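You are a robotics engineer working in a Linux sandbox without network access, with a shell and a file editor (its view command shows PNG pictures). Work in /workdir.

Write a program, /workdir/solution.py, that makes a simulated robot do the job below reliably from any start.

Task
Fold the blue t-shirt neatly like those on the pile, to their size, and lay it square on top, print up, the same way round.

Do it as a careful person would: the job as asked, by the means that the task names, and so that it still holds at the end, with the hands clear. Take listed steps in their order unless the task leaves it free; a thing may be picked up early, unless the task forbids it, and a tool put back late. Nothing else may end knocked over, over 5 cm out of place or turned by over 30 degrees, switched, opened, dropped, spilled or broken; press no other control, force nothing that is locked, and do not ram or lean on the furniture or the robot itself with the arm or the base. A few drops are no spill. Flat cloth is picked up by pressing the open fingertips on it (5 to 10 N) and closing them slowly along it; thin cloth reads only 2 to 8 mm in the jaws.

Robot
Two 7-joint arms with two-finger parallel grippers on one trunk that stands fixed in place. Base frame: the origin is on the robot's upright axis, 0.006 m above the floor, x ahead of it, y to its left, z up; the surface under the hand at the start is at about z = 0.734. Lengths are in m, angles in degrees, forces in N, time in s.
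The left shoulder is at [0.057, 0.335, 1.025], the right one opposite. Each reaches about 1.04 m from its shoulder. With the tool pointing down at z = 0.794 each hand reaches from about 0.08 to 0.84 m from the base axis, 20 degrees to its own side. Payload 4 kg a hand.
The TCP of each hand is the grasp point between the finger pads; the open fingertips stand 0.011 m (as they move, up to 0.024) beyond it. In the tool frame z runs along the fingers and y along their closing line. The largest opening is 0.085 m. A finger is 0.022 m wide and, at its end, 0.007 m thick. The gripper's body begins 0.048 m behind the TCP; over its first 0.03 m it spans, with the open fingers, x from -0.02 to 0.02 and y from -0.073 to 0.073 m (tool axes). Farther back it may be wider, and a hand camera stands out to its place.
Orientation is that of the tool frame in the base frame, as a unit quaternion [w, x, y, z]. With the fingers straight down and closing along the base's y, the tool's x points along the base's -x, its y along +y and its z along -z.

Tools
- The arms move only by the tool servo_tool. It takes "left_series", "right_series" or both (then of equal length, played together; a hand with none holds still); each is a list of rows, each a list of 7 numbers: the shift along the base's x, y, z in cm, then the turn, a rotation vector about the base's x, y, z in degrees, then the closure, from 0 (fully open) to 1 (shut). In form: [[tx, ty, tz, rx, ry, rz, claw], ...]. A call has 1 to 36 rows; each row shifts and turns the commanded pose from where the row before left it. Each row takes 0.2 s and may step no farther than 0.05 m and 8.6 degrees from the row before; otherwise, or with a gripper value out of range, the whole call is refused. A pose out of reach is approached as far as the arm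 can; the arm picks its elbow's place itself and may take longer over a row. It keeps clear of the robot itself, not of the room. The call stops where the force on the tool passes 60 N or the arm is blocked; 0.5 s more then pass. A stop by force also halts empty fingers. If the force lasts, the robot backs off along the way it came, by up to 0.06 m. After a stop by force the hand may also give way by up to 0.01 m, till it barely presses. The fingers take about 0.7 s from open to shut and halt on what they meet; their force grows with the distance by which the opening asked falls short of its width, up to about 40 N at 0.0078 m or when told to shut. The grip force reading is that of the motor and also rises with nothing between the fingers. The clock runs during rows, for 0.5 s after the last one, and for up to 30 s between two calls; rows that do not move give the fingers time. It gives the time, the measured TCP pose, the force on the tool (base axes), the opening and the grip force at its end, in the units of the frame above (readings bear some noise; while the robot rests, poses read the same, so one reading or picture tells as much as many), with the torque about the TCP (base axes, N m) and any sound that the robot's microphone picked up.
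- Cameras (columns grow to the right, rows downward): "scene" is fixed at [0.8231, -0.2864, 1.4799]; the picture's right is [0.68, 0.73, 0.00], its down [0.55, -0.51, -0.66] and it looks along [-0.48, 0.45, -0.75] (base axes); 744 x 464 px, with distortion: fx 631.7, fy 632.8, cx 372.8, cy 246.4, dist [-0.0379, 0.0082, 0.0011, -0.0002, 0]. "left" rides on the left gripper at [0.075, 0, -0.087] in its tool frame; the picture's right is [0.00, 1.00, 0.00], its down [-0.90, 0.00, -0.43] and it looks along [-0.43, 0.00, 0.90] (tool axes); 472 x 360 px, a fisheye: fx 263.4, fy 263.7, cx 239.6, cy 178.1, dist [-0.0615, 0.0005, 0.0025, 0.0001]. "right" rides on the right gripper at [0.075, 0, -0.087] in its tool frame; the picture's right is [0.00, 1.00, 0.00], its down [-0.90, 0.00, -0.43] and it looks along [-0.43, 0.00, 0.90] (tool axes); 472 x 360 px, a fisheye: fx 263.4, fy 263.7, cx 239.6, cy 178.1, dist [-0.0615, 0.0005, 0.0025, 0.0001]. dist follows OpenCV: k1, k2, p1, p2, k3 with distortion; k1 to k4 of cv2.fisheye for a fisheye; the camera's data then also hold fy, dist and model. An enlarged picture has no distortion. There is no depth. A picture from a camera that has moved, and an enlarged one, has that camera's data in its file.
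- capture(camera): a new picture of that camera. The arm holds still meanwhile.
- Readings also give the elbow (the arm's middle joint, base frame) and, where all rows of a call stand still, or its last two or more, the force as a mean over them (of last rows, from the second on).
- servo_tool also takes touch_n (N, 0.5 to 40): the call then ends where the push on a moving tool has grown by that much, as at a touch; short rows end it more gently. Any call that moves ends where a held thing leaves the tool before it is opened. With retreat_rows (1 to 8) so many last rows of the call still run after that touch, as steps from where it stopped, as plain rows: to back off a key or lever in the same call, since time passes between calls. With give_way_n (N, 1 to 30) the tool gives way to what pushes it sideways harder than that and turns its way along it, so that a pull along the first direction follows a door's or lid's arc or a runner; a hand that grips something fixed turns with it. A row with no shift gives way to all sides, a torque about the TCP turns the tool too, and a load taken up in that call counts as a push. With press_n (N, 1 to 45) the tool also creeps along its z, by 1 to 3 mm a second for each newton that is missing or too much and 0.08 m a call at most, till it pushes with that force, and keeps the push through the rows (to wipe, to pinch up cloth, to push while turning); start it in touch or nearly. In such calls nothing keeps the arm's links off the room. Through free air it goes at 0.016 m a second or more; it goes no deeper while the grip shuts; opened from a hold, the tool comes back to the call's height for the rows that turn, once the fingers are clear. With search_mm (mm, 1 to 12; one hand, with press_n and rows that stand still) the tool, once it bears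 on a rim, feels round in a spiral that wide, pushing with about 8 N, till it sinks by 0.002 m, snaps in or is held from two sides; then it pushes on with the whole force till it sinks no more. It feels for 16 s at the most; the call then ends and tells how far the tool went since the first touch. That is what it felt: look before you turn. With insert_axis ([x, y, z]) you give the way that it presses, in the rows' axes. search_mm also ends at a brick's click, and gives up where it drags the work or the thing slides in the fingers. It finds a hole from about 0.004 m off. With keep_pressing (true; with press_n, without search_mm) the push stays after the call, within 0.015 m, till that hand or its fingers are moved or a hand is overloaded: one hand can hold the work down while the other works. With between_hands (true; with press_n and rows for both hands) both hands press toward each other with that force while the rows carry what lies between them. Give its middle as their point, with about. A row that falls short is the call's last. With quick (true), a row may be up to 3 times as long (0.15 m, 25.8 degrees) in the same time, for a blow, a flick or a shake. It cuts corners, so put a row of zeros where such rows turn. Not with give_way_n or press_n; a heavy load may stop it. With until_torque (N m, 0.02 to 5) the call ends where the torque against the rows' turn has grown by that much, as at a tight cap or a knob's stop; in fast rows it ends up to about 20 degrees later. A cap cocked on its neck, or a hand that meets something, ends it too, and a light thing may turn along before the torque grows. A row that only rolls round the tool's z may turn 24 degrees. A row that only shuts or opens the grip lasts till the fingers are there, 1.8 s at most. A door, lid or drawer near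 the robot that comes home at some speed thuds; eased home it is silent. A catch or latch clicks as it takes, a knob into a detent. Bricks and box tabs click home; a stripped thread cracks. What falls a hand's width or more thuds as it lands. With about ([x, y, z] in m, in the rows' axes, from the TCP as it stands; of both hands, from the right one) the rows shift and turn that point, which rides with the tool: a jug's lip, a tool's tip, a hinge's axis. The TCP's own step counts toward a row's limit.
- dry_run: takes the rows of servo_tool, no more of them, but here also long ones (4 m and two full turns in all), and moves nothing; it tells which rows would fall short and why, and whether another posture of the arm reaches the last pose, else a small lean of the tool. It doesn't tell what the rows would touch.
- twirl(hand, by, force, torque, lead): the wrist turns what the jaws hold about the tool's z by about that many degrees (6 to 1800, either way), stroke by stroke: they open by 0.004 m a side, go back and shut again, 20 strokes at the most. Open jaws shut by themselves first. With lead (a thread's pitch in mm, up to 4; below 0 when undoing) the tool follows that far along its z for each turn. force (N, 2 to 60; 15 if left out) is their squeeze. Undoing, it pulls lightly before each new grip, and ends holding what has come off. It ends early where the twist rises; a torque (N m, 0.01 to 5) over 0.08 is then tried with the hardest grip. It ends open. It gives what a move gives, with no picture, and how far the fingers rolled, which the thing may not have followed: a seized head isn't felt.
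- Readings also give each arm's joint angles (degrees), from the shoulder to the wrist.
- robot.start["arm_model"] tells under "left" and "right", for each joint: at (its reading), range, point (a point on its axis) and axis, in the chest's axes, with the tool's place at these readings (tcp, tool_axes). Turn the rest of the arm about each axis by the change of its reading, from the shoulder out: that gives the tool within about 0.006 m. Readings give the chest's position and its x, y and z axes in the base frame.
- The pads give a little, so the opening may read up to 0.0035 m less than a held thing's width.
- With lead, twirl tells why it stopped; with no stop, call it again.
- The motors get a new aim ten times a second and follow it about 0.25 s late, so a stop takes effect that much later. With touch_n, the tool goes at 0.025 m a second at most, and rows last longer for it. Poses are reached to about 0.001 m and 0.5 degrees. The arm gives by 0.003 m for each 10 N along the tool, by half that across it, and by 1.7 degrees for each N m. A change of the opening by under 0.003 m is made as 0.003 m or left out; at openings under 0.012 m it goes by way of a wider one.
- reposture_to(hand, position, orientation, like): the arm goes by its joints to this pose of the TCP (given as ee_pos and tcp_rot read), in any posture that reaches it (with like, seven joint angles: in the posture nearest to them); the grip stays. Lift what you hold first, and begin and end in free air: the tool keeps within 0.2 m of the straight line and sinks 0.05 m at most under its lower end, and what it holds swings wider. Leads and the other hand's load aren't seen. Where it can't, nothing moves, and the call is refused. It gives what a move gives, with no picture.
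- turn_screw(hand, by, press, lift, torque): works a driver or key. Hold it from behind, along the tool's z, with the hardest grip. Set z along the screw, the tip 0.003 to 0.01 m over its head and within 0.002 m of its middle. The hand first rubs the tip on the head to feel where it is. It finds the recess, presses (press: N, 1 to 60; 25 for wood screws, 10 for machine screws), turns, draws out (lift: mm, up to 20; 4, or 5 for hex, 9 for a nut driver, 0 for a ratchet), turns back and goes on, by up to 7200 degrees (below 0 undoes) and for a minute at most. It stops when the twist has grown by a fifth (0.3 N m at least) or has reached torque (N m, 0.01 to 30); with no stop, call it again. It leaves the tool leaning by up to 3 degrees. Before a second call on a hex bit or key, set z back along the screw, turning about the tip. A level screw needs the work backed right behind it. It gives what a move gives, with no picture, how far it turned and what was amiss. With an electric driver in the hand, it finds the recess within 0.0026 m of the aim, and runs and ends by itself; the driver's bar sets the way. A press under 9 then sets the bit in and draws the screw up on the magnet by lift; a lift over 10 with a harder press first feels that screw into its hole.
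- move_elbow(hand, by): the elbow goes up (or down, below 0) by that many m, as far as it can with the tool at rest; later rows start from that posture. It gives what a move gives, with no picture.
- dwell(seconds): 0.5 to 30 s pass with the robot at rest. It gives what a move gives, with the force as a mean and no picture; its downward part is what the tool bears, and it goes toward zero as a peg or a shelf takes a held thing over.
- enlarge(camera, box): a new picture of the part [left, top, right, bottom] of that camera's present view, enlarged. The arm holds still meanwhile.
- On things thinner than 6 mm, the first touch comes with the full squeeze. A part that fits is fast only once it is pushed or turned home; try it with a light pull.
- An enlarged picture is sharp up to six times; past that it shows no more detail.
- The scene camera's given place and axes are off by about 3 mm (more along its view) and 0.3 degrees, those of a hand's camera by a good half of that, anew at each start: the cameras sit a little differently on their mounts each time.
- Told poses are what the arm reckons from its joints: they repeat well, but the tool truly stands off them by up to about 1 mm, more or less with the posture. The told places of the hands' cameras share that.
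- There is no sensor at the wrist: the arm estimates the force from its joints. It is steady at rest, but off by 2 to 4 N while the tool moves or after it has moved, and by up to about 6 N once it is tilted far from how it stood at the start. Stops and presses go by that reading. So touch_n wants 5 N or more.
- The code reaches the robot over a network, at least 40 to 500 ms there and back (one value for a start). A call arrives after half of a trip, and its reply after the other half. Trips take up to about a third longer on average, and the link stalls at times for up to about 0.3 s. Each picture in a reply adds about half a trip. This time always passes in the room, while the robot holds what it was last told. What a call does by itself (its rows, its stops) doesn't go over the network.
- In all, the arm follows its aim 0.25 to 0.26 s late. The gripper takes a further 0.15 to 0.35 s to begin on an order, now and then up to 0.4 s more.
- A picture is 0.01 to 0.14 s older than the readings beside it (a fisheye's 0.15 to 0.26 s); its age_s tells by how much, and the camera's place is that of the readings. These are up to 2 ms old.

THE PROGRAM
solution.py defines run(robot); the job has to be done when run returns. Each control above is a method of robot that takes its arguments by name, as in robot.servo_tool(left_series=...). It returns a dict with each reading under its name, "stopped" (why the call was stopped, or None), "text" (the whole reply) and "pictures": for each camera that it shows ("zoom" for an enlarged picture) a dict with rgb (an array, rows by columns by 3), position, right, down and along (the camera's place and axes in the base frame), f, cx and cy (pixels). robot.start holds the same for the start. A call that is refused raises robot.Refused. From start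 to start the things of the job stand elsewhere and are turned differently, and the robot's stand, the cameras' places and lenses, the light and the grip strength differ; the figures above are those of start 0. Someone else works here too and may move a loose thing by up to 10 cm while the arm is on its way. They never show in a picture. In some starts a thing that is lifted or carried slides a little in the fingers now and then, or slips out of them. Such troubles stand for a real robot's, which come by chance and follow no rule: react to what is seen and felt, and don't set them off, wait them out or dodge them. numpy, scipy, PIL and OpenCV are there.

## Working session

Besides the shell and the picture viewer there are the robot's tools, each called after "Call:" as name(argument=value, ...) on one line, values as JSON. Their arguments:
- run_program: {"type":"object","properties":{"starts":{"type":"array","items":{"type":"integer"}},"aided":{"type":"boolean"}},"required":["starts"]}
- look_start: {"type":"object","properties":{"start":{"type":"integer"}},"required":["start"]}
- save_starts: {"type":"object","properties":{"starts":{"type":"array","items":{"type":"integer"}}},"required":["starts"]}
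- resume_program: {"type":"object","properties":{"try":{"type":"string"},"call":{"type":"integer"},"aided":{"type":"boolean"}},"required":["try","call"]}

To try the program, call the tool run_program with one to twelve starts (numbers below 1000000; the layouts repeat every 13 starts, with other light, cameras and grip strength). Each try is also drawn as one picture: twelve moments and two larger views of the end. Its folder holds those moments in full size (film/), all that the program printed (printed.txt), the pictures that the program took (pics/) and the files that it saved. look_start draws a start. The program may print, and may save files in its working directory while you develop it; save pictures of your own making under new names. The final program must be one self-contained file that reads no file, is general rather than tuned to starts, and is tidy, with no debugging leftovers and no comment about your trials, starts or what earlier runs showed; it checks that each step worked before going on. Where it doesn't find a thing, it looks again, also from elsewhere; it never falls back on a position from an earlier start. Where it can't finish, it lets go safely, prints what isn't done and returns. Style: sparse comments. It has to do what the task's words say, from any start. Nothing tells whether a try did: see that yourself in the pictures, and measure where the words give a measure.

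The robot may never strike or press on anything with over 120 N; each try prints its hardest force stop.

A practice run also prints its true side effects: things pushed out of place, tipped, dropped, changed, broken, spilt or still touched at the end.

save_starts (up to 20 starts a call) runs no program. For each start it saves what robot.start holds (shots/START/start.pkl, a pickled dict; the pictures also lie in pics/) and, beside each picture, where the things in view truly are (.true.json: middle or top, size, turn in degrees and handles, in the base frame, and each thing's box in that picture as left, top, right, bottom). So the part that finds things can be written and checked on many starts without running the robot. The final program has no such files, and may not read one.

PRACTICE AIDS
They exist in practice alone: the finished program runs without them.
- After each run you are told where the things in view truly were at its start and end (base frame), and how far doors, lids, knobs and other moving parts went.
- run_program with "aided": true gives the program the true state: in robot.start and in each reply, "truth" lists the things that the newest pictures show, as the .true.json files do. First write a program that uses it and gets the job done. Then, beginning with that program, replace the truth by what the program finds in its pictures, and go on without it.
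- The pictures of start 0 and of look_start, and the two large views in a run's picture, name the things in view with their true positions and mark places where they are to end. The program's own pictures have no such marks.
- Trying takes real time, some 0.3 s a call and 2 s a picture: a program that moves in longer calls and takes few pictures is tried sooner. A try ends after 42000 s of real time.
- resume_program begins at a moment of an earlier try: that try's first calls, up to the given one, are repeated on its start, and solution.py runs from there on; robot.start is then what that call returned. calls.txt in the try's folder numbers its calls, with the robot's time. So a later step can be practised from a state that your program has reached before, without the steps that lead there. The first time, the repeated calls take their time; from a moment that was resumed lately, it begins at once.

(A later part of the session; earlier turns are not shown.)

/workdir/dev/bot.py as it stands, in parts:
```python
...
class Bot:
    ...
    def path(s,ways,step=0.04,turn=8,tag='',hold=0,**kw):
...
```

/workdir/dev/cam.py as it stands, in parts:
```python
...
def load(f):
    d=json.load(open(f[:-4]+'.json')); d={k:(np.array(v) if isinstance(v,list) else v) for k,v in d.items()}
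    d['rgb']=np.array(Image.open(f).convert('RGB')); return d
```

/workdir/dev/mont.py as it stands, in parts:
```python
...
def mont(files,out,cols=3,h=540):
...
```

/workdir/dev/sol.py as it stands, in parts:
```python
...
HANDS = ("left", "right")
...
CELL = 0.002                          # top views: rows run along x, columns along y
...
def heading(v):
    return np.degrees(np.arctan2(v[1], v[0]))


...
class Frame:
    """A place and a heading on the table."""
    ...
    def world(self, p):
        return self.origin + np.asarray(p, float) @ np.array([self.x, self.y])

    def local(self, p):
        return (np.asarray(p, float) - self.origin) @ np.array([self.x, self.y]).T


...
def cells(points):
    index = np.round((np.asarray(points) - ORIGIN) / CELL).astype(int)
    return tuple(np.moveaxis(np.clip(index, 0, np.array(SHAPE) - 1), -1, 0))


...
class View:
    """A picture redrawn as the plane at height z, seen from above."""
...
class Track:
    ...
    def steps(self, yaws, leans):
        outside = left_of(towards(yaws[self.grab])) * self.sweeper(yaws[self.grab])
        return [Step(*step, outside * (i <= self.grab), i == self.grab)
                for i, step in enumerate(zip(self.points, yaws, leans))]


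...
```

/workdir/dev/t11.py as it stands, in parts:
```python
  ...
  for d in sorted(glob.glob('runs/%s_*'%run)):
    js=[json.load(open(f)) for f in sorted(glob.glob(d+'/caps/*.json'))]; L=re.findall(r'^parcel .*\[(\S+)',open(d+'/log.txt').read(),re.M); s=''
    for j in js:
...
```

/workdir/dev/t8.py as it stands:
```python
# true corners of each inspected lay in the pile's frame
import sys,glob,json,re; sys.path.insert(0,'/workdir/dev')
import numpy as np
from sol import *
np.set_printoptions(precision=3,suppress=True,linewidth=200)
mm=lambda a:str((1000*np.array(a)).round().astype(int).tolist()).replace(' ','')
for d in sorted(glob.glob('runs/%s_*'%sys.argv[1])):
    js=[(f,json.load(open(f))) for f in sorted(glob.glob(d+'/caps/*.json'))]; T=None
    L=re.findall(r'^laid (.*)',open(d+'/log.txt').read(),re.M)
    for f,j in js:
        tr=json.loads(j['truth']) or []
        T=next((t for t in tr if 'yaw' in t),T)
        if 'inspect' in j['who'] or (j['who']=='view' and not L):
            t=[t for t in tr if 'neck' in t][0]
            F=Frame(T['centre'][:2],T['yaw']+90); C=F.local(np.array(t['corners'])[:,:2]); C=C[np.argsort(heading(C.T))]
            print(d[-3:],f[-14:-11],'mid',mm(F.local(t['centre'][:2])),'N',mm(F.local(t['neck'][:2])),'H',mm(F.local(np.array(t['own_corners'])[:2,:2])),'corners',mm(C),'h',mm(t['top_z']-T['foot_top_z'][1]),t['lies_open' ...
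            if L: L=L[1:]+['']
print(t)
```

```bash
cd /workdir && ls runs/026_start446 runs/026_start446/* | head -80; grep -h '^snap\|^fix\|^laid\|^pile' runs/026_start446/log.txt | cut -c1-900 | head -8
```

```text
runs/026_start446/calls.txt
runs/026_start446/film.png
runs/026_start446/log.txt
runs/026_start446/printed.txt
runs/026_start446/solution.py
runs/026_start446/steps.pkl

runs/026_start446:
calls.txt
caps
film
film.png
log.txt
pics
printed.txt
solution.py
steps.pkl

runs/026_start446/caps:
004_right.json
004_right.png
005_left.json
005_left.png
013_right.json
013_right.png
021_right.json
021_right.png
023_left.json
023_left.png
035_left.json
035_left.png
046_left.json
046_left.png
057_left.json
057_left.png
068_left.json
068_left.png
079_left.json
079_left.png
094_left.json
094_left.png
104_left.json
104_left.png
121_left.json
121_left.png
125_right.json
125_right.png
137_right.json
137_right.png
138_left.json
138_left.png
141_right.json
141_right.png
142_left.json
142_left.png
144_right.json
144_right.png
145_left.json
145_left.png
148_right.json
148_right.png
149_left.json
149_left.png
151_right.json
151_right.png
152_left.json
152_left.png
155_right.json
155_right.png
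156_left.json
156_left.png
159_right.json
159_right.png
160_left.json
160_left.png
164_right.json
164_right.png
165_left.json
165_left.png
168_right.json
pile [  0.04    0.575  -0.267 -26.007   0.222   0.181   0.923]
pile [  0.038   0.575  -0.267 -26.248   0.223   0.181   0.922]
pile [  0.038   0.575  -0.267 -25.956   0.222   0.181   0.922]
snap 2 137 {"name": "blue t-shirt", "centre": [0.497, 0.055, 0.753], "corners": [[0.412, 0.151, 0.769], [0.402, -0.018, 0.744], [0.591, -0.019, 0.742], [0.596, 0.14, 0.767]], "top_z": 0.776, "own_corners": [[0.455, -0.015, 0.764], [0.523, -0.023, 0.768], [0.449, 0.023, 0.755], [0.539, 0.027, 0.75]], "lies_open": 0.24, "neck": [0.49, -0.035, 0.752]}
snap 5 141 {"name": "blue t-shirt", "centre": [0.504, 0.071, 0.918], "corners": [[0.416, 0.108, 0.847], [0.403, 0.067, 0.987], [0.598, 0.056, 0.889], [0.609, 0.091, 0.843]], "top_z": 1.017, "own_corners": [[0.459, 0.065, 1.002], [0.528, 0.055, 1.016], [0.453, 0.067, 0.945], [0.542, 0.073, 0.944]], "lies_open": 0.09, "neck": [0.494, 0.043, 0.994]}
snap 5.1 144 {"name": "blue t-shirt", "centre": [0.504, 0.072, 0.918], "corners": [[0.416, 0.111, 0.848], [0.403, 0.067, 0.987], [0.587, 0.049, 1.009], [0.609, 0.094, 0.844]], "top_z": 1.017, "own_corners": [[0.459, 0.065, 1.002], [0.528, 0.055, 1.016], [0.453, 0.068, 0.945], [0.542, 0.074, 0.945]], "lies_open": 0.1, "neck": [0.494, 0.043, 0.994]}
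snap 8 148 {"name": "blue t-shirt", "centre": [0.458, -0.225, 0.925], "corners": [[0.406, -0.305, 0.891], [0.433, -0.326, 0.846], [0.529, -0.156, 0.857], [0.48, -0.139, 0.952]], "top_z": 1.029, "own_corners": [[0.474, -0.184, 1.013], [0.45, -0.243, 1.021], [0.477, -0.177, 0.946], [0.438, -0.262, 0.945]], "lies_open": 0.08, "neck": [0.446, -0.206, 1.004]}
snap 8.1 151 {"name": "blue t-shirt", "centre": [0.458, -0.225, 0.925], "corners": [[0.406, -0.305, 0.891], [0.433, -0.326, 0.846], [0.529, -0.156, 0.857], [0.48, -0.139, 0.952]], "top_z": 1.029, "own_corners": [[0.474, -0.184, 1.013], [0.45, -0.243, 1.021], [0.477, -0.177, 0.946], [0.438, -0.262, 0.944]], "lies_open": 0.08, "neck": [0.446, -0.206, 1.004]}
```

```bash
cd /workdir && cat > dev/t12.py <<'E'
import sys,glob,json,re,pickle; sys.path.insert(0,'/workdir/dev')
import numpy as np
from sol import *
np.set_printoptions(precision=3,suppress=True,linewidth=200)
mm=lambda a:str((1000*np.array(a)).round().astype(int).tolist()).replace(' ','')
for d in sorted(glob.glob('runs/%s_*'%sys.argv[1])):
    log=open(d+'/log.txt').read()
    S={m[0]:(int(m[1]),json.loads(m[2])) for m in re.findall(r'^snap (\S+) (\d+) (.*)',log,re.M)}
    if '13' not in S: continue
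    T=None
    for f in sorted(glob.glob(d+'/caps/*.json')):
        if int(f.split('/')[-1][:3])>S['13'][0]: break
        tr=json.loads(json.load(open(f))['truth']) or []
        T=next((t for t in tr if 'yaw' in t),T)
    F=Frame(T['centre'][:2],T['yaw']+90)
    st=pickle.load(open(d+'/steps.pkl','rb'))
    print(d[-4:],re.findall(r'^fix .*',log,re.M),re.findall(r'^laid .*',log,re.M),'grips',mm(F.local([st[h][13][0][:2] for h in HANDS])))
    for k in ('8','8.1','11','13','28','33'):
        if k not in S: continue
        t=S[k][1]; C=F.local(np.array(t['corners'])[:,:2]); C=C[np.argsort(heading((C-C.mean(0)).T))]
        print('   ',k,'mid',mm(F.local(t['centre'][:2])),'N',mm(F.local(t['neck'][:2])),'corners',mm(C))
E
python3 dev/t12.py 026; python3 dev/t8.py 026
```

```text
1056 ['fix [-0.114 -0.015] -5.17547489619222 0.007613092008658076'] ['laid [ 0.016  0.946  0.    -0.004 -0.01 ]'] grips [[49,67],[50,-81]]
    8 mid [-128,-12] N [-140,-3] corners [[-140,-104],[-105,-106],[-90,77],[-142,79]]
    8.1 mid [-129,-12] N [-140,-3] corners [[-143,-104],[-108,-106],[-94,77],[-144,79]]
    11 mid [-53,-12] N [-16,-2] corners [[-126,-105],[-4,-105],[-7,85],[-130,72]]
    13 mid [-23,-12] N [46,-3] corners [[-110,-108],[57,-102],[51,85],[-116,78]]
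    28 mid [-123,4] N [-132,13] corners [[-155,-85],[-119,-92],[-85,88],[-124,99]]
    33 mid [-15,-6] N [55,-3] corners [[-112,-95],[56,-102],[68,84],[-103,92]]
1069 ['fix [-0.096  0.001] 0.42193382184124417 -0.009906962479154416'] ['laid [ 0.033  0.921 -5.    -0.012 -0.02 ]'] grips [[13,19],[17,-105]]
    8 mid [-155,-47] N [-204,-59] corners [[-194,-123],[-146,-135],[-105,30],[-160,31]]
    8.1 mid [-155,-47] N [-204,-59] corners [[-194,-123],[-146,-135],[-104,30],[-160,31]]
    11 mid [-76,-45] N [-80,-57] corners [[-149,-113],[-25,-132],[-28,37],[-132,40]]
    13 mid [-43,-45] N [-21,-54] corners [[-134,-115],[25,-130],[26,36],[-121,38]]
    28 mid [-171,-49] N [-213,-62] corners [[-203,-129],[-156,-136],[-127,22],[-187,17]]
    33 mid [-54,-44] N [-31,-56] corners [[-147,-111],[15,-131],[16,37],[-130,41]]
t307 ['fix [-0.107 -0.005] -1.6742249271125298 0.0008988254364881015'] ['laid [ 0.016  0.961  0.     0.008 -0.01 ]'] grips [[47,65],[47,-85]]
    8 mid [-133,-6] N [-159,3] corners [[-146,-96],[-110,-101],[-106,87],[-146,85]]
    8.1 mid [-133,-7] N [-159,3] corners [[-147,-96],[-110,-101],[-107,87],[-146,85]]
    11 mid [-57,-5] N [-31,3] corners [[-130,-101],[-6,-102],[-4,88],[-131,80]]
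    13 mid [-16,-5] N [35,3] corners [[-108,-103],[53,-102],[54,89],[-107,89]]
    28 mid [-134,-2] N [-158,9] corners [[-153,-99],[-124,-98],[-114,91],[-148,85]]
    33 mid [-16,-4] N [36,3] corners [[-111,-100],[51,-101],[58,89],[-105,94]]
t446 ['fix [-0.1   -0.018] -6.276155473918659 -0.006296181684546195'] ['laid [ 0.016  0.936 -5.    -0.012 -0.01 ]'] grips [[51,68],[54,-85]]
    8 mid [-127,-18] N [-146,-6] corners [[-137,-112],[-103,-119],[-95,76],[-146,69]]
    8.1 mid [-127,-18] N [-146,-6] corners [[-137,-112],[-103,-119],[-95,76],[-146,69]]
    11 mid [-50,-16] N [-19,-4] corners [[-114,-116],[7,-96],[2,84],[-132,66]]
    13 mid [-15,-14] N [42,-2] corners [[-100,-117],[58,-101],[59,82],[-106,74]]
    28 mid [-136,2] N [-150,15] corners [[-156,-100],[-129,-102],[-94,91],[-137,93]]
    33 mid [-24,-6] N [38,-1] corners [[-122,-97],[44,-98],[63,81],[-105,99]]
t448 ['fix [-0.102 -0.008] -2.746301151123391 -0.0035811169872761867'] ['laid [ 0.011  0.963 -1.     0.012 -0.01 ]'] grips [[44,69],[44,-79]]
    8 mid [-131,-5] N [-149,1] corners [[-143,-101],[-109,-102],[-88,78],[-139,97]]
    8.1 mid [-131,-5] N [-149,1] corners [[-144,-101],[-110,-102],[-89,78],[-139,97]]
    11 mid [-53,-4] N [-29,-1] corners [[-132,-97],[-8,-95],[0,91],[-124,78]]
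    13 mid [-16,-3] N [31,-2] corners [[-109,-96],[48,-95],[55,89],[-100,87]]
    28 mid [-138,2] N [-153,10] corners [[-166,-93],[-130,-95],[-101,81],[-139,106]]
    33 mid [-21,0] N [27,-1] corners [[-120,-89],[40,-95],[56,88],[-101,99]]
t449 ['fix [-0.102 -0.002] -0.7407915219626106 -0.0035408465383276327'] ['laid [ 0.01   0.951 -2.     0.006  0.   ]'] grips [[43,67],[44,-85]]
    8 mid [-129,-5] N [-157,9] corners [[-147,-94],[-106,-101],[-91,81],[-150,89]]
    8.1 mid [-130,-5] N [-157,9] corners [[-147,-94],[-106,-101],[-91,82],[-150,89]]
    11 mid [-54,-5] N [-34,8] corners [[-129,-99],[-10,-100],[-1,87],[-119,87]]
    13 mid [-16,-4] N [26,6] corners [[-106,-99],[47,-98],[53,86],[-103,91]]
    28 mid [-136,-5] N [-160,11] corners [[-166,-99],[-121,-102],[-102,82],[-151,90]]
    33 mid [-20,-2] N [22,7] corners [[-114,-93],[42,-99],[51,86],[-106,96]]
t451 ['fix [-0.105 -0.007] -2.261685501968759 -0.0014578937916665674'] ['laid [ 0.012  0.914  3.     0.022 -0.01 ]'] grips [[46,69],[47,-81]]
    8 mid [-132,-6] N [-156,-1] corners [[-145,-93],[-98,-93],[-88,76],[-145,88]]
    8.1 mid [-132,-6] N [-156,-1] corners [[-146,-93],[-99,-93],[-89,76],[-145,88]]
    11 mid [-51,-7] N [-28,0] corners [[-127,-93],[-3,-100],[-6,91],[-123,83]]
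    13 mid [-15,-5] N [31,0] corners [[-107,-94],[52,-101],[52,87],[-103,83]]
    28 mid [-136,-1] N [-157,7] corners [[-162,-89],[-117,-91],[-110,89],[-142,94]]
    33 mid [-18,-3] N [29,0] corners [[-114,-89],[47,-101],[54,86],[-104,90]]
t453 ['fix [-0.091  0.001] 0.40146494329002314 -0.01'] ['laid [ 0.011  0.954 -3.    -0.004 -0.01 ]'] grips [[44,66],[44,-77]]
    8 mid [-134,-3] N [-159,-5] corners [[-145,-96],[-117,-89],[-86,59],[-141,91]]
    8.1 mid [-133,-4] N [-159,-5] corners [[-145,-96],[-105,-79],[-86,59],[-141,91]]
    11 mid [-53,-4] N [-36,-7] corners [[-135,-85],[-15,-101],[-13,90],[-110,86]]
    13 mid [-10,-3] N [20,-7] corners [[-111,-79],[41,-101],[48,85],[-75,87]]
    28 mid [-147,-6] N [-168,-6] corners [[-167,-88],[-126,-90],[-105,56],[-151,90]]
    33 mid [-20,-4] N [11,-7] corners [[-120,-81],[33,-101],[38,85],[-95,84]]
t455 ['fix [-0.111  0.003] 0.9447355107009564 0.0051745406347955825'] ['laid [ 0.007  0.944 -2.     0.006 -0.012]'] grips [[48,65],[48,-76]]
    8 mid [-130,0] N [-141,-10] corners [[-141,-91],[-100,-80],[-106,92],[-146,85]]
    8.1 mid [-130,0] N [-141,-10] corners [[-141,-91],[-100,-80],[-106,92],[-146,85]]
    11 mid [-51,1] N [-15,-10] corners [[-132,-86],[-8,-94],[4,84],[-122,93]]
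    13 mid [-20,2] N [42,-10] corners [[-120,-86],[49,-94],[51,89],[-102,98]]
    28 mid [-126,-3] N [-135,-12] corners [[-142,-93],[-107,-84],[-108,91],[-146,87]]
    33 mid [-17,0] N [48,-10] corners [[-114,-89],[56,-95],[54,89],[-100,95]]
t467 ['fix [-0.098  0.002] 0.8186169220072141 -0.007503850001602919'] ['laid [ 0.011  0.953 -2.     0.016  0.004]'] grips [[42,65],[43,-79]]
    8 mid [-131,-2] N [-158,3] corners [[-142,-91],[-98,-96],[-97,88],[-149,91]]
    8.1 mid [-131,-2] N [-158,3] corners [[-142,-91],[-98,-96],[-97,88],[-149,91]]
    11 mid [-51,-1] N [-35,4] corners [[-121,-96],[-6,-92],[4,85],[-130,90]]
    13 mid [-16,1] N [23,4] corners [[-106,-92],[47,-92],[61,79],[-98,97]]
    28 mid [-142,-6] N [-163,0] corners [[-156,-102],[-119,-103],[-111,84],[-156,87]]
    33 mid [-25,0] N [16,2] corners [[-117,-92],[40,-91],[50,78],[-107,98]]
t491 ['fix [-0.099 -0.01 ] -3.5936455584874523 -0.00742234089191679'] ['laid [ 0.014  0.958 -3.    -0.008 -0.008]'] grips [[47,66],[49,-81]]
    8 mid [-128,-9] N [-152,-6] corners [[-139,-101],[-101,-103],[-87,70],[-137,85]]
    8.1 mid [-130,-9] N [-152,-6] corners [[-140,-101],[-102,-104],[-88,70],[-137,85]]
    11 mid [-48,-8] N [-26,-5] corners [[-116,-105],[-1,-103],[7,82],[-118,82]]
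    13 mid [-15,-8] N [33,-6] corners [[-102,-106],[55,-103],[59,80],[-96,82]]
    28 mid [-139,1] N [-159,6] corners [[-158,-93],[-120,-97],[-102,85],[-146,92]]
    33 mid [-23,-4] N [26,-5] corners [[-120,-96],[43,-103],[58,79],[-104,92]]
t504 ['fix [-0.104 -0.01 ] -3.51667081388091 -0.0018500292820848308'] ['laid [ 0.017  0.951 -5.    -0.002 -0.014]'] grips [[46,66],[48,-84]]
    8 mid [-130,-11] N [-149,-5] corners [[-137,-106],[-94,-98],[-97,70],[-156,68]]
    8.1 mid [-130,-11] N [-149,-5] corners [[-137,-106],[-93,-98],[-97,71],[-156,68]]
    11 mid [-52,-12] N [-27,-5] corners [[-117,-106],[-3,-103],[-6,89],[-131,77]]
    13 mid [-15,-12] N [32,-5] corners [[-106,-102],[56,-100],[51,90],[-106,77]]
    28 mid [-134,-2] N [-151,7] corners [[-149,-93],[-108,-91],[-100,79],[-143,88]]
    33 mid [-18,-8] N [31,-4] corners [[-118,-96],[47,-100],[54,90],[-103,91]]
056 175 mid [-15,-5] N [91,-3] H [[79,22],[77,-53]] corners [[-112,-95],[87,-95],[87,81],[-104,92]] h 34 0.27 [ 0.016  0.946  0.    -0.004 -0.01 ]
069 195 mid [-52,-46] N [47,-75] H [[35,-19],[47,-82]] corners [[-148,-113],[39,-132],[48,26],[-132,41]] h 42 0.22 [ 0.033  0.921 -5.    -0.012 -0.02 ]
307 180 mid [-12,-4] N [102,-2] H [[77,30],[75,-31]] corners [[-110,-100],[74,-104],[96,86],[-104,94]] h 31 0.29 [ 0.016  0.961  0.     0.008 -0.01 ]
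446 180 mid [-22,-6] N [82,-3] H [[72,22],[73,-37]] corners [[-123,-96],[75,-100],[88,77],[-106,98]] h 34 0.28 [ 0.016  0.936 -5.    -0.012 -0.01 ]
448 177 mid [-12,0] N [97,-5] H [[76,44],[69,-22]] corners [[-116,-88],[93,-87],[98,78],[-98,98]] h 34 0.28 [ 0.011  0.963 -1.     0.012 -0.01 ]
449 175 mid [-12,-2] N [99,-4] H [[77,27],[74,-45]] corners [[-111,-93],[73,-99],[105,79],[-103,98]] h 36 0.28 [ 0.01   0.951 -2.     0.006  0.   ]
451 177 mid [-6,-4] N [105,-4] H [[77,33],[70,-38]] corners [[-103,-89],[106,-78],[94,80],[-98,86]] h 42 0.26 [ 0.012  0.914  3.     0.022 -0.01 ]
453 250 mid [-14,-4] N [89,-8] H [[86,31],[69,-23]] corners [[-120,-81],[85,-90],[88,81],[-96,84]] h 40 0.26 [ 0.011  0.954 -3.    -0.004 -0.01 ]
455 177 mid [-14,1] N [96,-11] H [[72,32],[73,-25]] corners [[-113,-88],[94,-89],[96,83],[-100,96]] h 36 0.27 [ 0.007  0.944 -2.     0.006 -0.012]
467 211 mid [-11,0] N [98,-1] H [[67,26],[59,-23]] corners [[-113,-91],[101,-78],[110,79],[-105,98]] h 32 0.29 [ 0.011  0.953 -2.     0.016  0.004]
491 187 mid [-20,-5] N [90,-7] H [[76,38],[69,-31]] corners [[-121,-96],[80,-99],[84,81],[-105,91]] h 34 0.28 [ 0.014  0.958 -3.    -0.008 -0.008]
504 184 mid [-15,-9] N [90,-10] H [[86,30],[69,-32]] corners [[-118,-96],[81,-102],[87,84],[-104,92]] h 33 0.27 [ 0.017  0.951 -5.    -0.002 -0.014]
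{'name': 'blue t-shirt', 'centre': [0.508, -0.461, 0.803], 'corners': [[0.382, -0.416, 0.802], [0.46, -0.587, 0.794], [0.637, -0.496, 0.815], [0.552, -0.33, 0.796]], 'top_z': 0.824, 'own_corners': [[0.578, -0.378, 0.801], [0.593, -0.441, 0.801], [0.51, -0.414, 0.803], [0.55, -0.488, 0.804]], 'lies_open': 0.27, 'neck': [0.6, -0.411, 0.793]}
```

```bash
cd /workdir && cat dev/lay.py | head -40; python3 dev/lay.py 026 320
```

```text
# lay.py RUN size [starts]: each inspected lay with the pile's true outline
import sys,glob,json,re,os; sys.path.insert(0,'/workdir/dev')
import numpy as np, cv2
from top import top; from mont import mont
from sol import Frame
run,h=sys.argv[1],int(sys.argv[2]); ims=[]
for s in sys.argv[3:] or sorted((d.split('start')[1] for d in glob.glob(f'/workdir/runs/{run}_start*')),key=int):
    T=None
    for f in sorted(glob.glob(f'/workdir/runs/{run}_start{s}/caps/*.png')):
        j=json.load(open(f[:-4]+'.json')); tr=json.loads(j['truth']) or []
        T=next((t for t in tr if 'yaw' in t),T)
        if not re.search(os.environ.get('W','inspect|return_pile'),j['who']): continue
        c=np.array(T['centre'][:2]); im=top(f,0.16,0.32/h,dz=0.05,c=c); t=[t for t in tr if 'neck' in t][0]
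        px=lambda q:tuple(((c+0.16-q[:2])[::-1]/(0.32/h)).astype(int).tolist())
        cv2.polylines(im,[np.array([px(q) for q in Frame(c,T['yaw']+90).world(np.array([[1,1],[-1,1],[-1,-1],[1,-1]])*[0.1145,0.0945])])],True,(255,0,0))
        for q in t['corners']: cv2.circle(im,px(np.array(q)),2,(255,255,0),-1)
        ims.append(im)
mont(ims,'/workdir/v/m.png',int(os.environ.get('C',5)),h)
```

View /workdir/v/m.png

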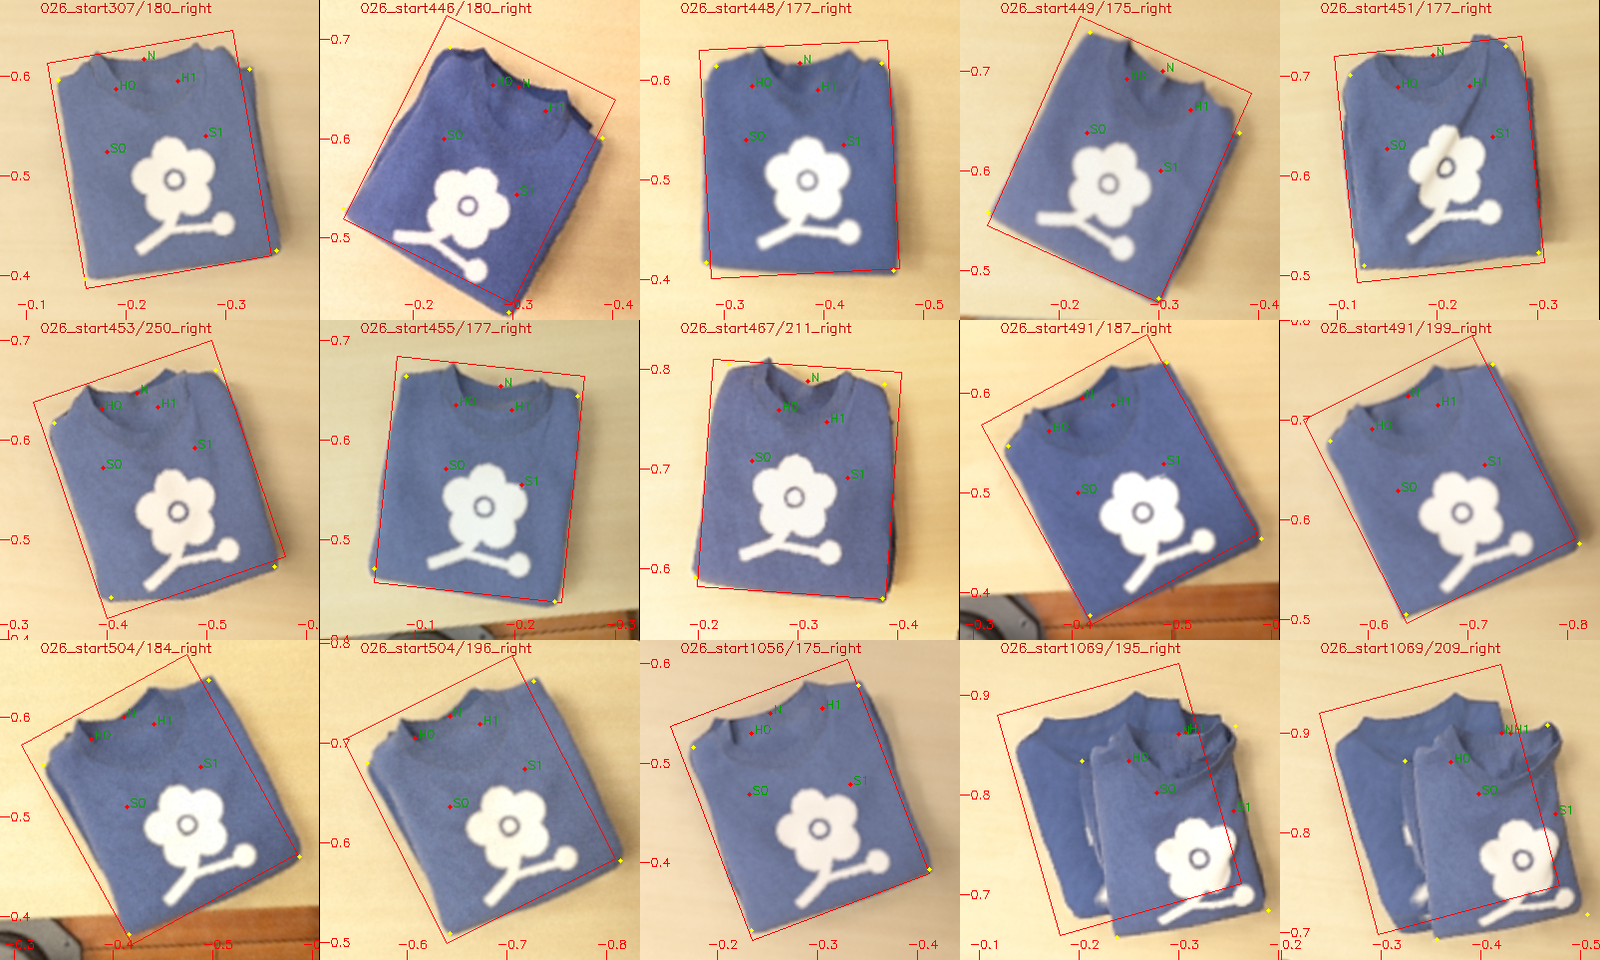

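```bash
cd /workdir && cat dev/mont.py; cat > dev/t13.py <<'E'
import sys,glob,json,re,pickle; sys.path.insert(0,'/workdir/dev')
import numpy as np, cv2
from mont import mont
ims=[]
for s in sys.argv[3:]:
    d='runs/%s_start%s'%(sys.argv[1],s); log=open(d+'/log.txt').read()
    S={m[0]:int(m[1]) for m in re.findall(r'^snap (\S+) (\d+) (.*)',log,re.M)}
    for k in sys.argv[2].split(','):
        for f in sorted(glob.glob(d+'/caps/*.png')):
            if int(f.split('/')[-1][:3]) in (S[k],S[k]+1): ims.append(cv2.imread(f)[...,::-1].copy())
mont(ims,'/workdir/v/m.png',4,300)
E
python3 dev/t13.py 026 5,8 446 455 1056 467
```

```text
import sys
from PIL import Image, ImageDraw
def mont(files,out,cols=3,h=540):
    ims=[Image.open(f).convert('RGB') if isinstance(f,str) else Image.fromarray(f) for f in files]
    ims=[i.resize((int(i.width*h/i.height),h),Image.LANCZOS) for i in ims]
    w=max(i.width for i in ims); rows=(len(ims)+cols-1)//cols
    W=Image.new('RGB',(w*min(cols,len(ims)),h*rows))
    for k,i in enumerate(ims):
        if isinstance(files[k],str): ImageDraw.Draw(i).text((3,3),files[k].replace('runs/','').replace('pics/',''),fill=(0,255,0))
        W.paste(i,(k%cols*w,k//cols*h))
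    W.save(out)
if __name__=='__main__':
    mont(sys.argv[3:],'/workdir/v/m.png',int(sys.argv[1]),int(sys.argv[2]))
```

View /workdir/v/m.png

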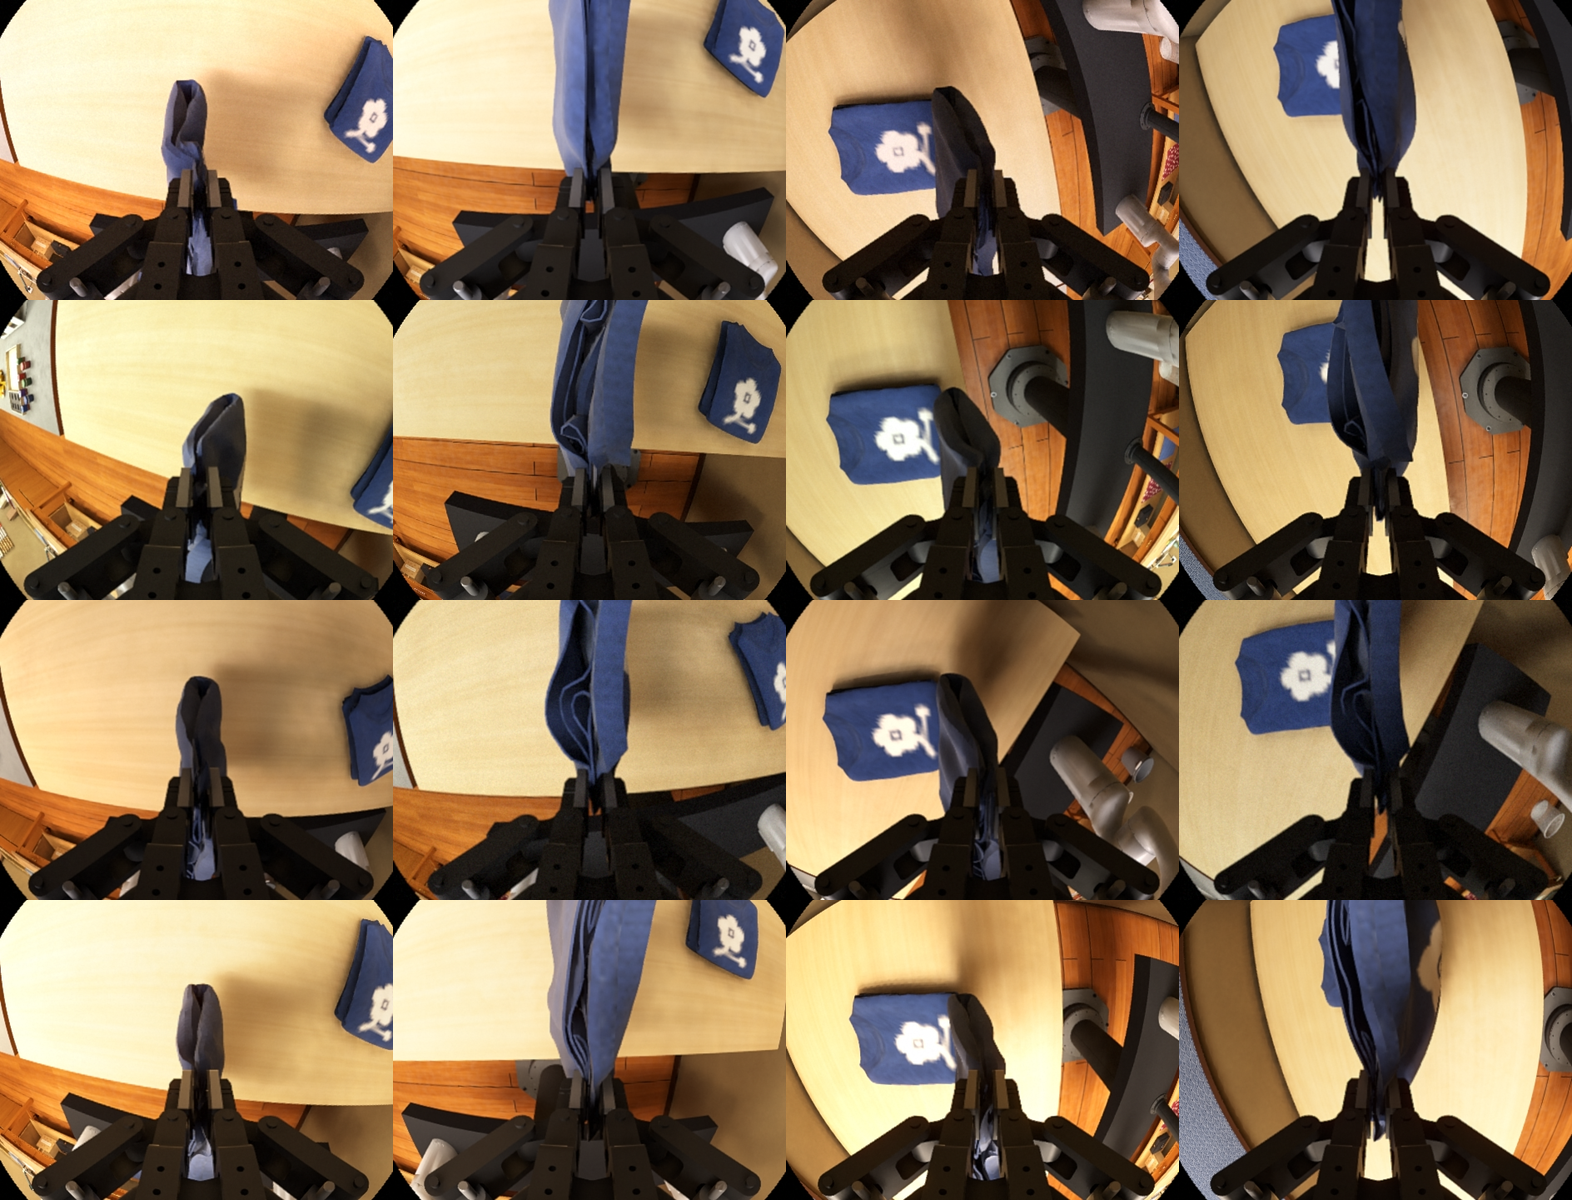

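```bash
cd /workdir && sed -n 1,30p dev/top.py; cat > dev/t14.py <<'E'
import sys,glob,json,re,pickle; sys.path.insert(0,'/workdir/dev')
import numpy as np, cv2
from sol import *
from mont import mont
np.set_printoptions(precision=3,suppress=True,linewidth=200)
mm=lambda a:str((1000*np.array(a)).round().astype(int).tolist()).replace(' ','')
def load(f):
    j=json.load(open(f[:-4]+'.json')); p={k:(np.array(v) if isinstance(v,list) else v) for k,v in j.items()}
    p['rgb']=cv2.imread(f)[...,::-1]; return p
rows=[]; ims=[]
for d in sorted(glob.glob('runs/%s_*'%sys.argv[1])):
    log=open(d+'/log.txt').read()
    S={m[0]:(int(m[1]),json.loads(m[2])) for m in re.findall(r'^snap (\S+) (\d+) (.*)',log,re.M)}
    T=None
    for f in sorted(glob.glob(d+'/caps/*.json')):
        if int(f.split('/')[-1][:3])>S['13'][0]: break
        tr=json.loads(json.load(open(f))['truth']) or []
        T=next((t for t in tr if 'yaw' in t),T)
    st=pickle.load(open(d+'/steps.pkl','rb')); z0=T['foot_top_z'][0]
    def fr(i):
        l,r=[st[h][i][0] for h in HANDS]; return Frame((l+r)[:2]/2,heading(l-r)-90),l[2]
    F,h=fr(5); G,_=fr(13); out=[]
    for k in ('5','5.1'):
        p=load(d+'/caps/%03d_right.png'%S[k][0]); v=View(p,z0+h/3)
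        grid=np.moveaxis(np.mgrid[-0.04:0.04:CELL,-0.07:-0.15:-CELL],0,-1)
        red=v.red[cells(F.world(grid))]
        dark=(red<0.5*np.median(red[:,-1])).mean(0)>0.1
        out.append(grid[0,dark.argmin(),1]); ims.append(v.rgb[cells(F.world(grid))].astype(np.uint8))
    t=S['13'][1]; C=G.local(np.array(t['corners'])[:,:2]); C=C[np.argsort(heading((C-C.mean(0)).T))]
    m=G.local(t['centre'][:2])[1]
    print(d[-4:],mm(out),'back',mm([C[0,1],C[3,1],C[[0,3],1].mean()]),'mid',mm(m),'front',mm([C[1,1],C[2,1]]),re.findall(r'^parcel .*',log,re.M)[-1][-22:])
    rows.append([out[0],out[1],C[0,1],C[[0,3],1].mean(),m])
R=np.delete(np.array(rows),1,0); print(np.corrcoef(R.T)); print(R.mean(0),R.std(0))
mont(ims,'/workdir/v/m.png',8,160)
E
python3 dev/t14.py 026; python3 dev/t8.py 025 | cut -c1-200; grep -h '^{' runs/025*/log.txt
```

```text
# top.py cols size  files... : top views around the shirt with true keypoints
import sys,json; sys.path.insert(0,'/workdir/dev')
import numpy as np, cv2
from cam import *; from mont import mont
def top(f,half=0.36,res=0.0015,c=None,gain=True,dz=0.005):
    p=load(f); tr=[t for t in json.loads(p['truth']) or [] if 'neck' in t] if 'truth' in p else []
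    if c is None:
        if 0: pass
        else:
            import sol
            v=sol.View(p,p['z']+dz); box=sol.fill([[0.2,-0.6],[1,-0.6],[1,0.7],[0.2,0.7]]); g=v.garments(box); c=sol.places(g[0]).mean(0) if g else np.array([0.6,0])
    k=dict(x0=c[0]-half,x1=c[0]+half,y0=c[1]-half,y1=c[1]+half,res=res)
    im=ortho(p,p['z']+dz,**k)
    if gain:
        b=(im[...,2].astype(int)-im[...,0]>8); m=np.median(im[...,2][b]) if b.any() else 100
        im=np.clip(255*(im/255.)**(np.log(150/255)/np.log(max(m,10)/255)),0,255).astype(np.uint8)
    for x in np.arange(np.ceil(k['x0']*10)/10,k['x1'],0.1): r=int((k['x1']-x)/res); im[r,:10]=(255,0,0); cv2.putText(im,f'{x:.1f}',(10,r+4),0,0.4,(255,0,0))
    for y in np.arange(np.ceil(k['y0']*10)/10,k['y1'],0.1): q=min(int((k['y1']-y)/res),im.shape[1]-1); im[-10:,q]=(255,0,0); cv2.putText(im,f'{y:.1f}',(q-10,im.shape[0]-12),0,0.4,(255,0,0))
    for t in tr:
        for n,q in zip(['H0','H1','S0','S1','N'],t['own_corners']+[t['neck']]):
            u=(int((k['y1']-q[1])/res),int((k['x1']-q[0])/res)); cv2.circle(im,u,2,(255,0,0),-1); cv2.putText(im,n,(u[0]+3,u[1]),0,0.4,(0,160,0))
    cv2.putText(im,f.split('runs/')[-1].replace('caps/','')[:-4],(40,12),0,0.45,(200,0,0))
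    return im
if __name__=='__main__':
    import os
    half=float(os.environ.get('H',0.36)); h=int(sys.argv[2])
    mont([top(f,half,2*half/h,dz=float(os.environ.get('DZ',0.005))) for f in sys.argv[3:]],'/workdir/v/m.png',int(sys.argv[1]),h)
1056 [-104,-104] back [-100,86,-7] mid -4 front [-95,93] .9 [0.238 0.191 0.917]
1069 [-78,-78] back [-67,85,9] mid 0 front [-87,79] .4 [0.242 0.166 0.902]
t307 [-96,-96] back [-93,99,3] mid 5 front [-92,99] .6 [0.245 0.192 0.906]
t446 [-106,-108] back [-106,85,-10] mid -5 front [-92,90] .6 [0.233 0.195 0.915]
t448 [-106,-106] back [-92,92,0] mid 2 front [-89,95] .5 [0.242 0.19  0.912]
t449 [-94,-94] back [-89,101,6] mid 5 front [-90,95] .0 [0.24  0.194 0.91 ]
t451 [-98,-98] back [-87,90,1] mid 1 front [-95,93] .2 [0.245 0.191 0.896]
t453 [-96,-96] back [-74,92,9] mid 3 front [-96,90] .2 [0.241 0.185 0.921]
t455 [-94,-94] back [-81,103,11] mid 7 front [-89,94] .4 [0.238 0.183 0.912]
t467 [-98,-98] back [-84,105,10] mid 8 front [-85,86] .2 [0.242 0.187 0.903]
t491 [-102,-102] back [-96,91,-2] mid 0 front [-95,88] .7 [0.237 0.189 0.914]
t504 [-104,-104] back [-92,88,-2] mid -3 front [-91,98] .8 [0.237 0.192 0.917]
[[1.    0.994 0.714 0.833 0.793]
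 [0.994 1.    0.742 0.852 0.805]
 [0.714 0.742 1.    0.912 0.686]
 [0.833 0.852 0.912 1.    0.917]
 [0.793 0.805 0.686 0.917 1.   ]]
[-0.1   -0.1   -0.09   0.002  0.002] [0.004 0.005 0.008 0.007 0.004]
004 140 mid [-13,4] N [98,10] H [[80,43],[69,-21]] corners [[-108,-92],[94,-74],[94,92],[-112,98]] h 32 0.29 [0.01  0.965 0.    0.006 0.004]
032 142 mid [-10,1] N [88,6] H [[89,44],[80,-15]] corners [[-97,-95],[96,-85],[88,91],[-104,88]] h 43 0.26 [ 0.009  0.958  0.     0.    -0.006]
043 069 mid [199,401] N [261,560] H [[109,319],[74,162]] corners [[360,474],[74,162],[207,578],[56,219]] h -2 0.41 
045 035 mid [128,421] N [150,533] H [[144,411],[122,473]] corners [[208,313],[182,522],[52,355],[26,477]] h 32 0.24 
069 034 mid [179,261] N [227,366] H [[192,247],[186,314]] corners [[230,137],[256,346],[89,216],[93,340]] h 32 0.24 
071 154 mid [-11,3] N [89,4] H [[77,40],[67,-34]] corners [[-105,-87],[92,-80],[96,94],[-105,92]] h 38 0.27 [ 0.012  0.963 -1.     0.008 -0.004]
444 140 mid [-13,2] N [101,4] H [[78,45],[66,-39]] corners [[-109,-94],[92,-86],[94,90],[-101,97]] h 37 0.28 [0.011 0.945 0.    0.004 0.   ]
452 148 mid [-15,-12] N [89,0] H [[84,35],[72,-51]] corners [[-97,-113],[99,-84],[84,89],[-118,72]] h 33 0.27 [ 0.02   0.882  6.    -0.012 -0.02 ]
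454 140 mid [5,-2] N [115,5] H [[103,45],[88,-16]] corners [[-81,-96],[110,-85],[109,89],[-79,92]] h 38 0.27 [ 0.014  0.965  1.     0.024 -0.002]
465 152 mid [-17,-2] N [90,15] H [[81,49],[68,-23]] corners [[-107,-106],[87,-84],[80,102],[-114,93]] h 32 0.29 [ 0.012  0.945  3.    -0.002  0.   ]
478 147 mid [-13,-7] N [109,-4] H [[67,41],[72,-60]] corners [[-108,-104],[104,-88],[90,96],[-118,73]] h 35 0.29 [ 0.016  0.96   2.     0.014 -0.024]
001 144 mid [-21,-13] N [83,-5] H [[66,30],[69,-20]] corners [[-105,-109],[94,-79],[78,83],[-118,69]] h 35 0.27 [ 0.024  0.951  6.    -0.012 -0.02 ]
{'name': 'blue t-shirt', 'centre': [0.498, -0.249, 0.8], 'corners': [[0.388, -0.185, 0.794], [0.432, -0.359, 0.804], [0.622, -0.295, 0.81], [0.578, -0.138, 0.79]], 'top_z': 0.823, 'own_corners': [[0.5
{'long': 0.003, 'land': 0.013, 'wipe': 0.008, 'rise': 0.002}
{'long': 0.003, 'land': 0.013, 'wipe': 0.008, 'rise': 0.002}
{'long': 0.009, 'land': 0.017, 'wipe': 0.008, 'rise': 0.002}
{'long': 0.003, 'land': 0.017, 'wipe': 0.008, 'rise': 0.002}
{'long': 0.003, 'land': 0.017, 'wipe': 0.008, 'rise': 0.002}
{'long': 0.009, 'land': 0.014, 'wipe': 0.008, 'rise': 0.002, 'shift': 0.12}
{'long': 0.009, 'land': 0.017, 'wipe': 0.008, 'rise': 0.002}
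{'long': 0.003, 'land': 0.013, 'wipe': 0.008, 'rise': 0.002}
{'long': 0.003, 'land': 0.013, 'wipe': 0.008, 'rise': 0.002}
{'long': 0.009, 'land': 0.017, 'wipe': 0.008, 'rise': 0.002}
{'long': 0.009, 'land': 0.014, 'wipe': 0.008, 'rise': 0.002}
{'long': 0.009, 'land': 0.014, 'wipe': 0.008, 'rise': 0.002}
```

```bash
cd /workdir && for r in 017_start299 018_start338 020_start352 025_start444 026_start446; do echo $r; grep -n 'goal = Frame\|right\[0, :2\]\|half = ' runs/$r/solution.py; done; python3 dev/t8.py 020 | cut -c1-200;  python3 dev/t8.py 018 | cut -c1-200
```

```text
017_start299
798:                half = (1 - share) * dist(line, 0) / 2 + share * abs(aside)
819:        half = (dist(*grips) - V["slack"]) / 2
820:        goal = Frame(self.bench.world([0.09, 0.03]), self.bench.angle)
929:            goal = Frame(pile.world([0, short]), pile.angle)
018_start338
857:                half = (1 - share) * dist(line, 0) / 2 + share * abs(aside)
020_start352
861:                half = (1 - share) * dist(line, 0) / 2 + share * abs(aside)
990:        front, hang, half = parcel.length / 2 - bite, parcel.length - bite, parcel.width / 2 - 0.021
993:        goal = Frame(goal.world([0, -0.005]) - drag, goal.angle + 2.5)
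1003:        right[0, :2] -= 0.005 * parcel.y
025_start444
886:                half = (1 - share) * dist(line, 0) / 2 + share * abs(aside)
1012:        front, hang, half = parcel.length / 2 - bite, parcel.length - bite, parcel.width / 2 - 0.021
1014:        goal = Frame(self.pile.world([0.002, shift - 0.005]), self.pile.angle + 2.5)
1024:        right[0, :2] -= 0.005 * parcel.y
026_start446
888:                half = (1 - share) * dist(line, 0) / 2 + share * abs(aside)
1014:        front, hang, half = parcel.length / 2 - bite, parcel.length - bite, parcel.width / 2 - 0.021
1016:        goal = Frame(self.pile.world([0.003, shift - 0.008]), self.pile.angle)
1026:        right[0, :2] -= 0.005 * parcel.y
352 140 mid [-11,4] N [93,23] H [[94,36],[88,-39]] corners [[-106,-93],[89,-93],[97,98],[-104,95]] h 34 0.28 [ 0.012  0.95   2.    -0.008  0.012]
353 141 mid [-12,0] N [96,10] H [[84,28],[69,-43]] corners [[-95,-103],[85,-88],[90,95],[-108,93]] h 37 0.27 [0.018 0.944 0.    0.    0.   ]
357 141 mid [-18,-1] N [88,7] H [[72,42],[71,-45]] corners [[-111,-94],[77,-95],[94,91],[-101,91]] h 42 0.27 [ 0.017  0.918  0.    -0.014  0.   ]
360 142 mid [-19,-3] N [85,10] H [[70,49],[84,-45]] corners [[-94,-106],[93,-92],[79,96],[-118,81]] h 37 0.28 [ 0.019  0.906  6.    -0.014 -0.008]
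363 141 mid [-5,3] N [100,0] H [[94,30],[90,-22]] corners [[-101,-89],[95,-90],[107,94],[-98,99]] h 34 0.27 [ 0.011  0.959 -3.     0.002  0.002]
374 143 mid [-64,91] N [18,76] H [[53,107],[18,42]] corners [[24,-5],[72,143],[-138,189],[-144,15]] h 31 0.24 [ 0.087  0.794  6.    -0.022 -0.024]
387 142 mid [-56,87] N [48,75] H [[41,114],[30,34]] corners [[33,-15],[68,155],[-138,181],[-129,1]] h 28 0.25 [ 0.075  0.873 -4.     0.006 -0.006]
400 149 mid [-19,24] N [74,16] H [[97,69],[79,-2]] corners [[-109,-54],[61,-81],[102,107],[-95,125]] h 38 0.27 [ 0.014  0.846 -6.    -0.018 -0.002]
413 152 mid [-6,33] N [93,21] H [[102,61],[83,-12]] corners [[-103,-50],[73,-74],[117,109],[-78,139]] h 33 0.27 [  0.028   0.893 -10.     -0.008   0.014]
426 150 mid [-4,26] N [97,23] H [[90,59],[79,-19]] corners [[-98,-53],[86,-76],[107,108],[-72,132]] h 43 0.27 [  0.022   0.817 -14.      0.      0.   ]
439 142 mid [-59,80] N [36,81] H [[49,107],[35,58]] corners [[-129,-7],[32,-17],[76,131],[-134,179]] h 25 0.25 [ 0.071  0.862  2.     0.004 -0.006]
{'name': 'blue t-shirt', 'centre': [0.64, -0.681, 0.783], 'corners': [[0.526, -0.633, 0.765], [0.623, -0.792, 0.764], [0.767, -0.72, 0.8], [0.731, -0.57, 0.756]], 'top_z': 0.815, 'own_corners': [[0.72
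338 137 mid [-13,-1] N [91,-3] H [[78,29],[80,-22]] corners [[-107,-89],[88,-87],[96,84],[-103,89]] h 38 0.26 [ 0.007  0.947 -2.    -0.006 -0.01 ]
339 160 mid [-12,9] N [99,3] H [[75,38],[83,-45]] corners [[-112,-74],[83,-85],[95,88],[-102,101]] h 33 0.27 
341 140 mid [-7,4] N [106,12] H [[92,43],[73,-36]] corners [[-104,-93],[94,-87],[95,99],[-101,95]] h 34 0.29 [ 0.013  0.958 -2.     0.01   0.01 ]
342 144 mid [-6,8] N [105,1] H [[89,33],[73,-17]] corners [[-101,-74],[92,-80],[106,85],[-90,104]] h 40 0.27 [ 0.017  0.968 -4.     0.008  0.006]
344 140 mid [4,15] N [115,11] H [[101,45],[81,-41]] corners [[-105,-69],[85,-89],[124,92],[-67,117]] h 33 0.28 [ 0.029  0.952 -7.     0.018  0.03 ]
345 147 mid [-13,10] N [98,10] H [[76,46],[86,-14]] corners [[-104,-81],[83,-81],[85,98],[-113,96]] h 38 0.26 [ 0.014  0.95   0.    -0.002  0.004]
346 141 mid [-1,11] N [106,14] H [[92,39],[95,-25]] corners [[-103,-77],[95,-86],[112,95],[-82,99]] h 41 0.27 [ 0.021  0.942 -3.     0.008  0.014]
347 143 mid [-20,-8] N [97,-3] H [[-34,22],[67,-45]] corners [[-101,-78],[88,-66],[98,87],[-113,31]] h 56 0.23 [ 0.007  0.954 -3.     0.004  0.01 ]
348 145 mid [8,227] N [57,158] H [[118,311],[122,239]] corners [[125,178],[110,357],[-84,294],[-37,130]] h 19 0.28 
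349 141 mid [-3,2] N [97,7] H [[98,38],[87,-21]] corners [[-93,-99],[99,-85],[105,94],[-91,96]] h 36 0.28 [0.011 0.959 0.    0.006 0.002]
350 140 mid [11,19] N [118,7] H [[106,41],[87,-3]] corners [[-90,-67],[111,-62],[126,90],[-70,119]] h 34 0.26 [ 0.029  0.95  -5.     0.028  0.024]
361 151 mid [-13,33] N [85,20] H [[93,92],[70,10]] corners [[-109,-46],[74,-67],[95,127],[-90,132]] h 37 0.27 [ 0.018  0.809 -3.     0.004  0.   ]
{'name': 'blue t-shirt', 'centre': [0.625, -0.675, 0.792], 'corners': [[0.508, -0.632, 0.795], [0.586, -0.793, 0.788], [0.752, -0.714, 0.785], [0.667, -0.538, 0.762]], 'top_z': 0.82, 'own_corners': [[
```

```bash
cd /workdir && cat dev/fin.py; ls runs/026_start451/film; python3 dev/fin.py 026 270
```

```text
# fin.py RUN size [starts]: per attempt the strip, the parcel and the end
import sys,glob,json,os,re; sys.path.insert(0,'/workdir/dev')
import numpy as np, cv2
from top import top; from mont import mont
from sol import Frame
run,h=sys.argv[1],int(sys.argv[2])
S=sys.argv[3:] or sorted((d.split('start')[1] for d in glob.glob(f'/workdir/runs/{run}_start*')),key=int)
ims=[]
for s in S:
    d=f'/workdir/runs/{run}_start{s}'; fs=sorted(glob.glob(d+'/caps/*.png')); who=[json.load(open(f[:-4]+'.json'))['who'] for f in fs]
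    P=np.array(re.findall(r'^pile \[(.*)\]',open(d+'/log.txt').read(),re.M)[-1].split(),float)
    for i,w in enumerate(who):
        if 'fold_in_half' not in w: continue
        row=[top(fs[i-1],0.235,0.47/h,dz=0.008),top(fs[i],0.15,0.3/h,dz=0.012)]
        for f,w2 in list(zip(fs,who))[i:i+4]:
            if 'inspect' in w2:
                im=top(f,0.15,0.3/h,dz=0.05,c=P[1:3])
                for q in Frame(P[1:3],P[3]).world(np.array([[1,1],[-1,1],[-1,-1],[1,-1]])*P[4:6]/2):
                    cv2.drawMarker(im,tuple(((P[1:3]+0.15-q)[::-1]/(0.3/h)).astype(int).tolist()),(255,0,0),0,10)
                row.append(im); break
        ims+=row+[np.zeros((h,h,3),np.uint8)]*(3-len(row))
mont(ims,'/workdir/v/m.png',int(os.environ.get('C',6)),h)
00_0s.png
01_31s.png
02_49s.png
03_75s.png
04_94s.png
05_124s.png
06_150s.png
07_189s.png
08_228s.png
09_283s.png
10_335s.png
11_374s.png
```

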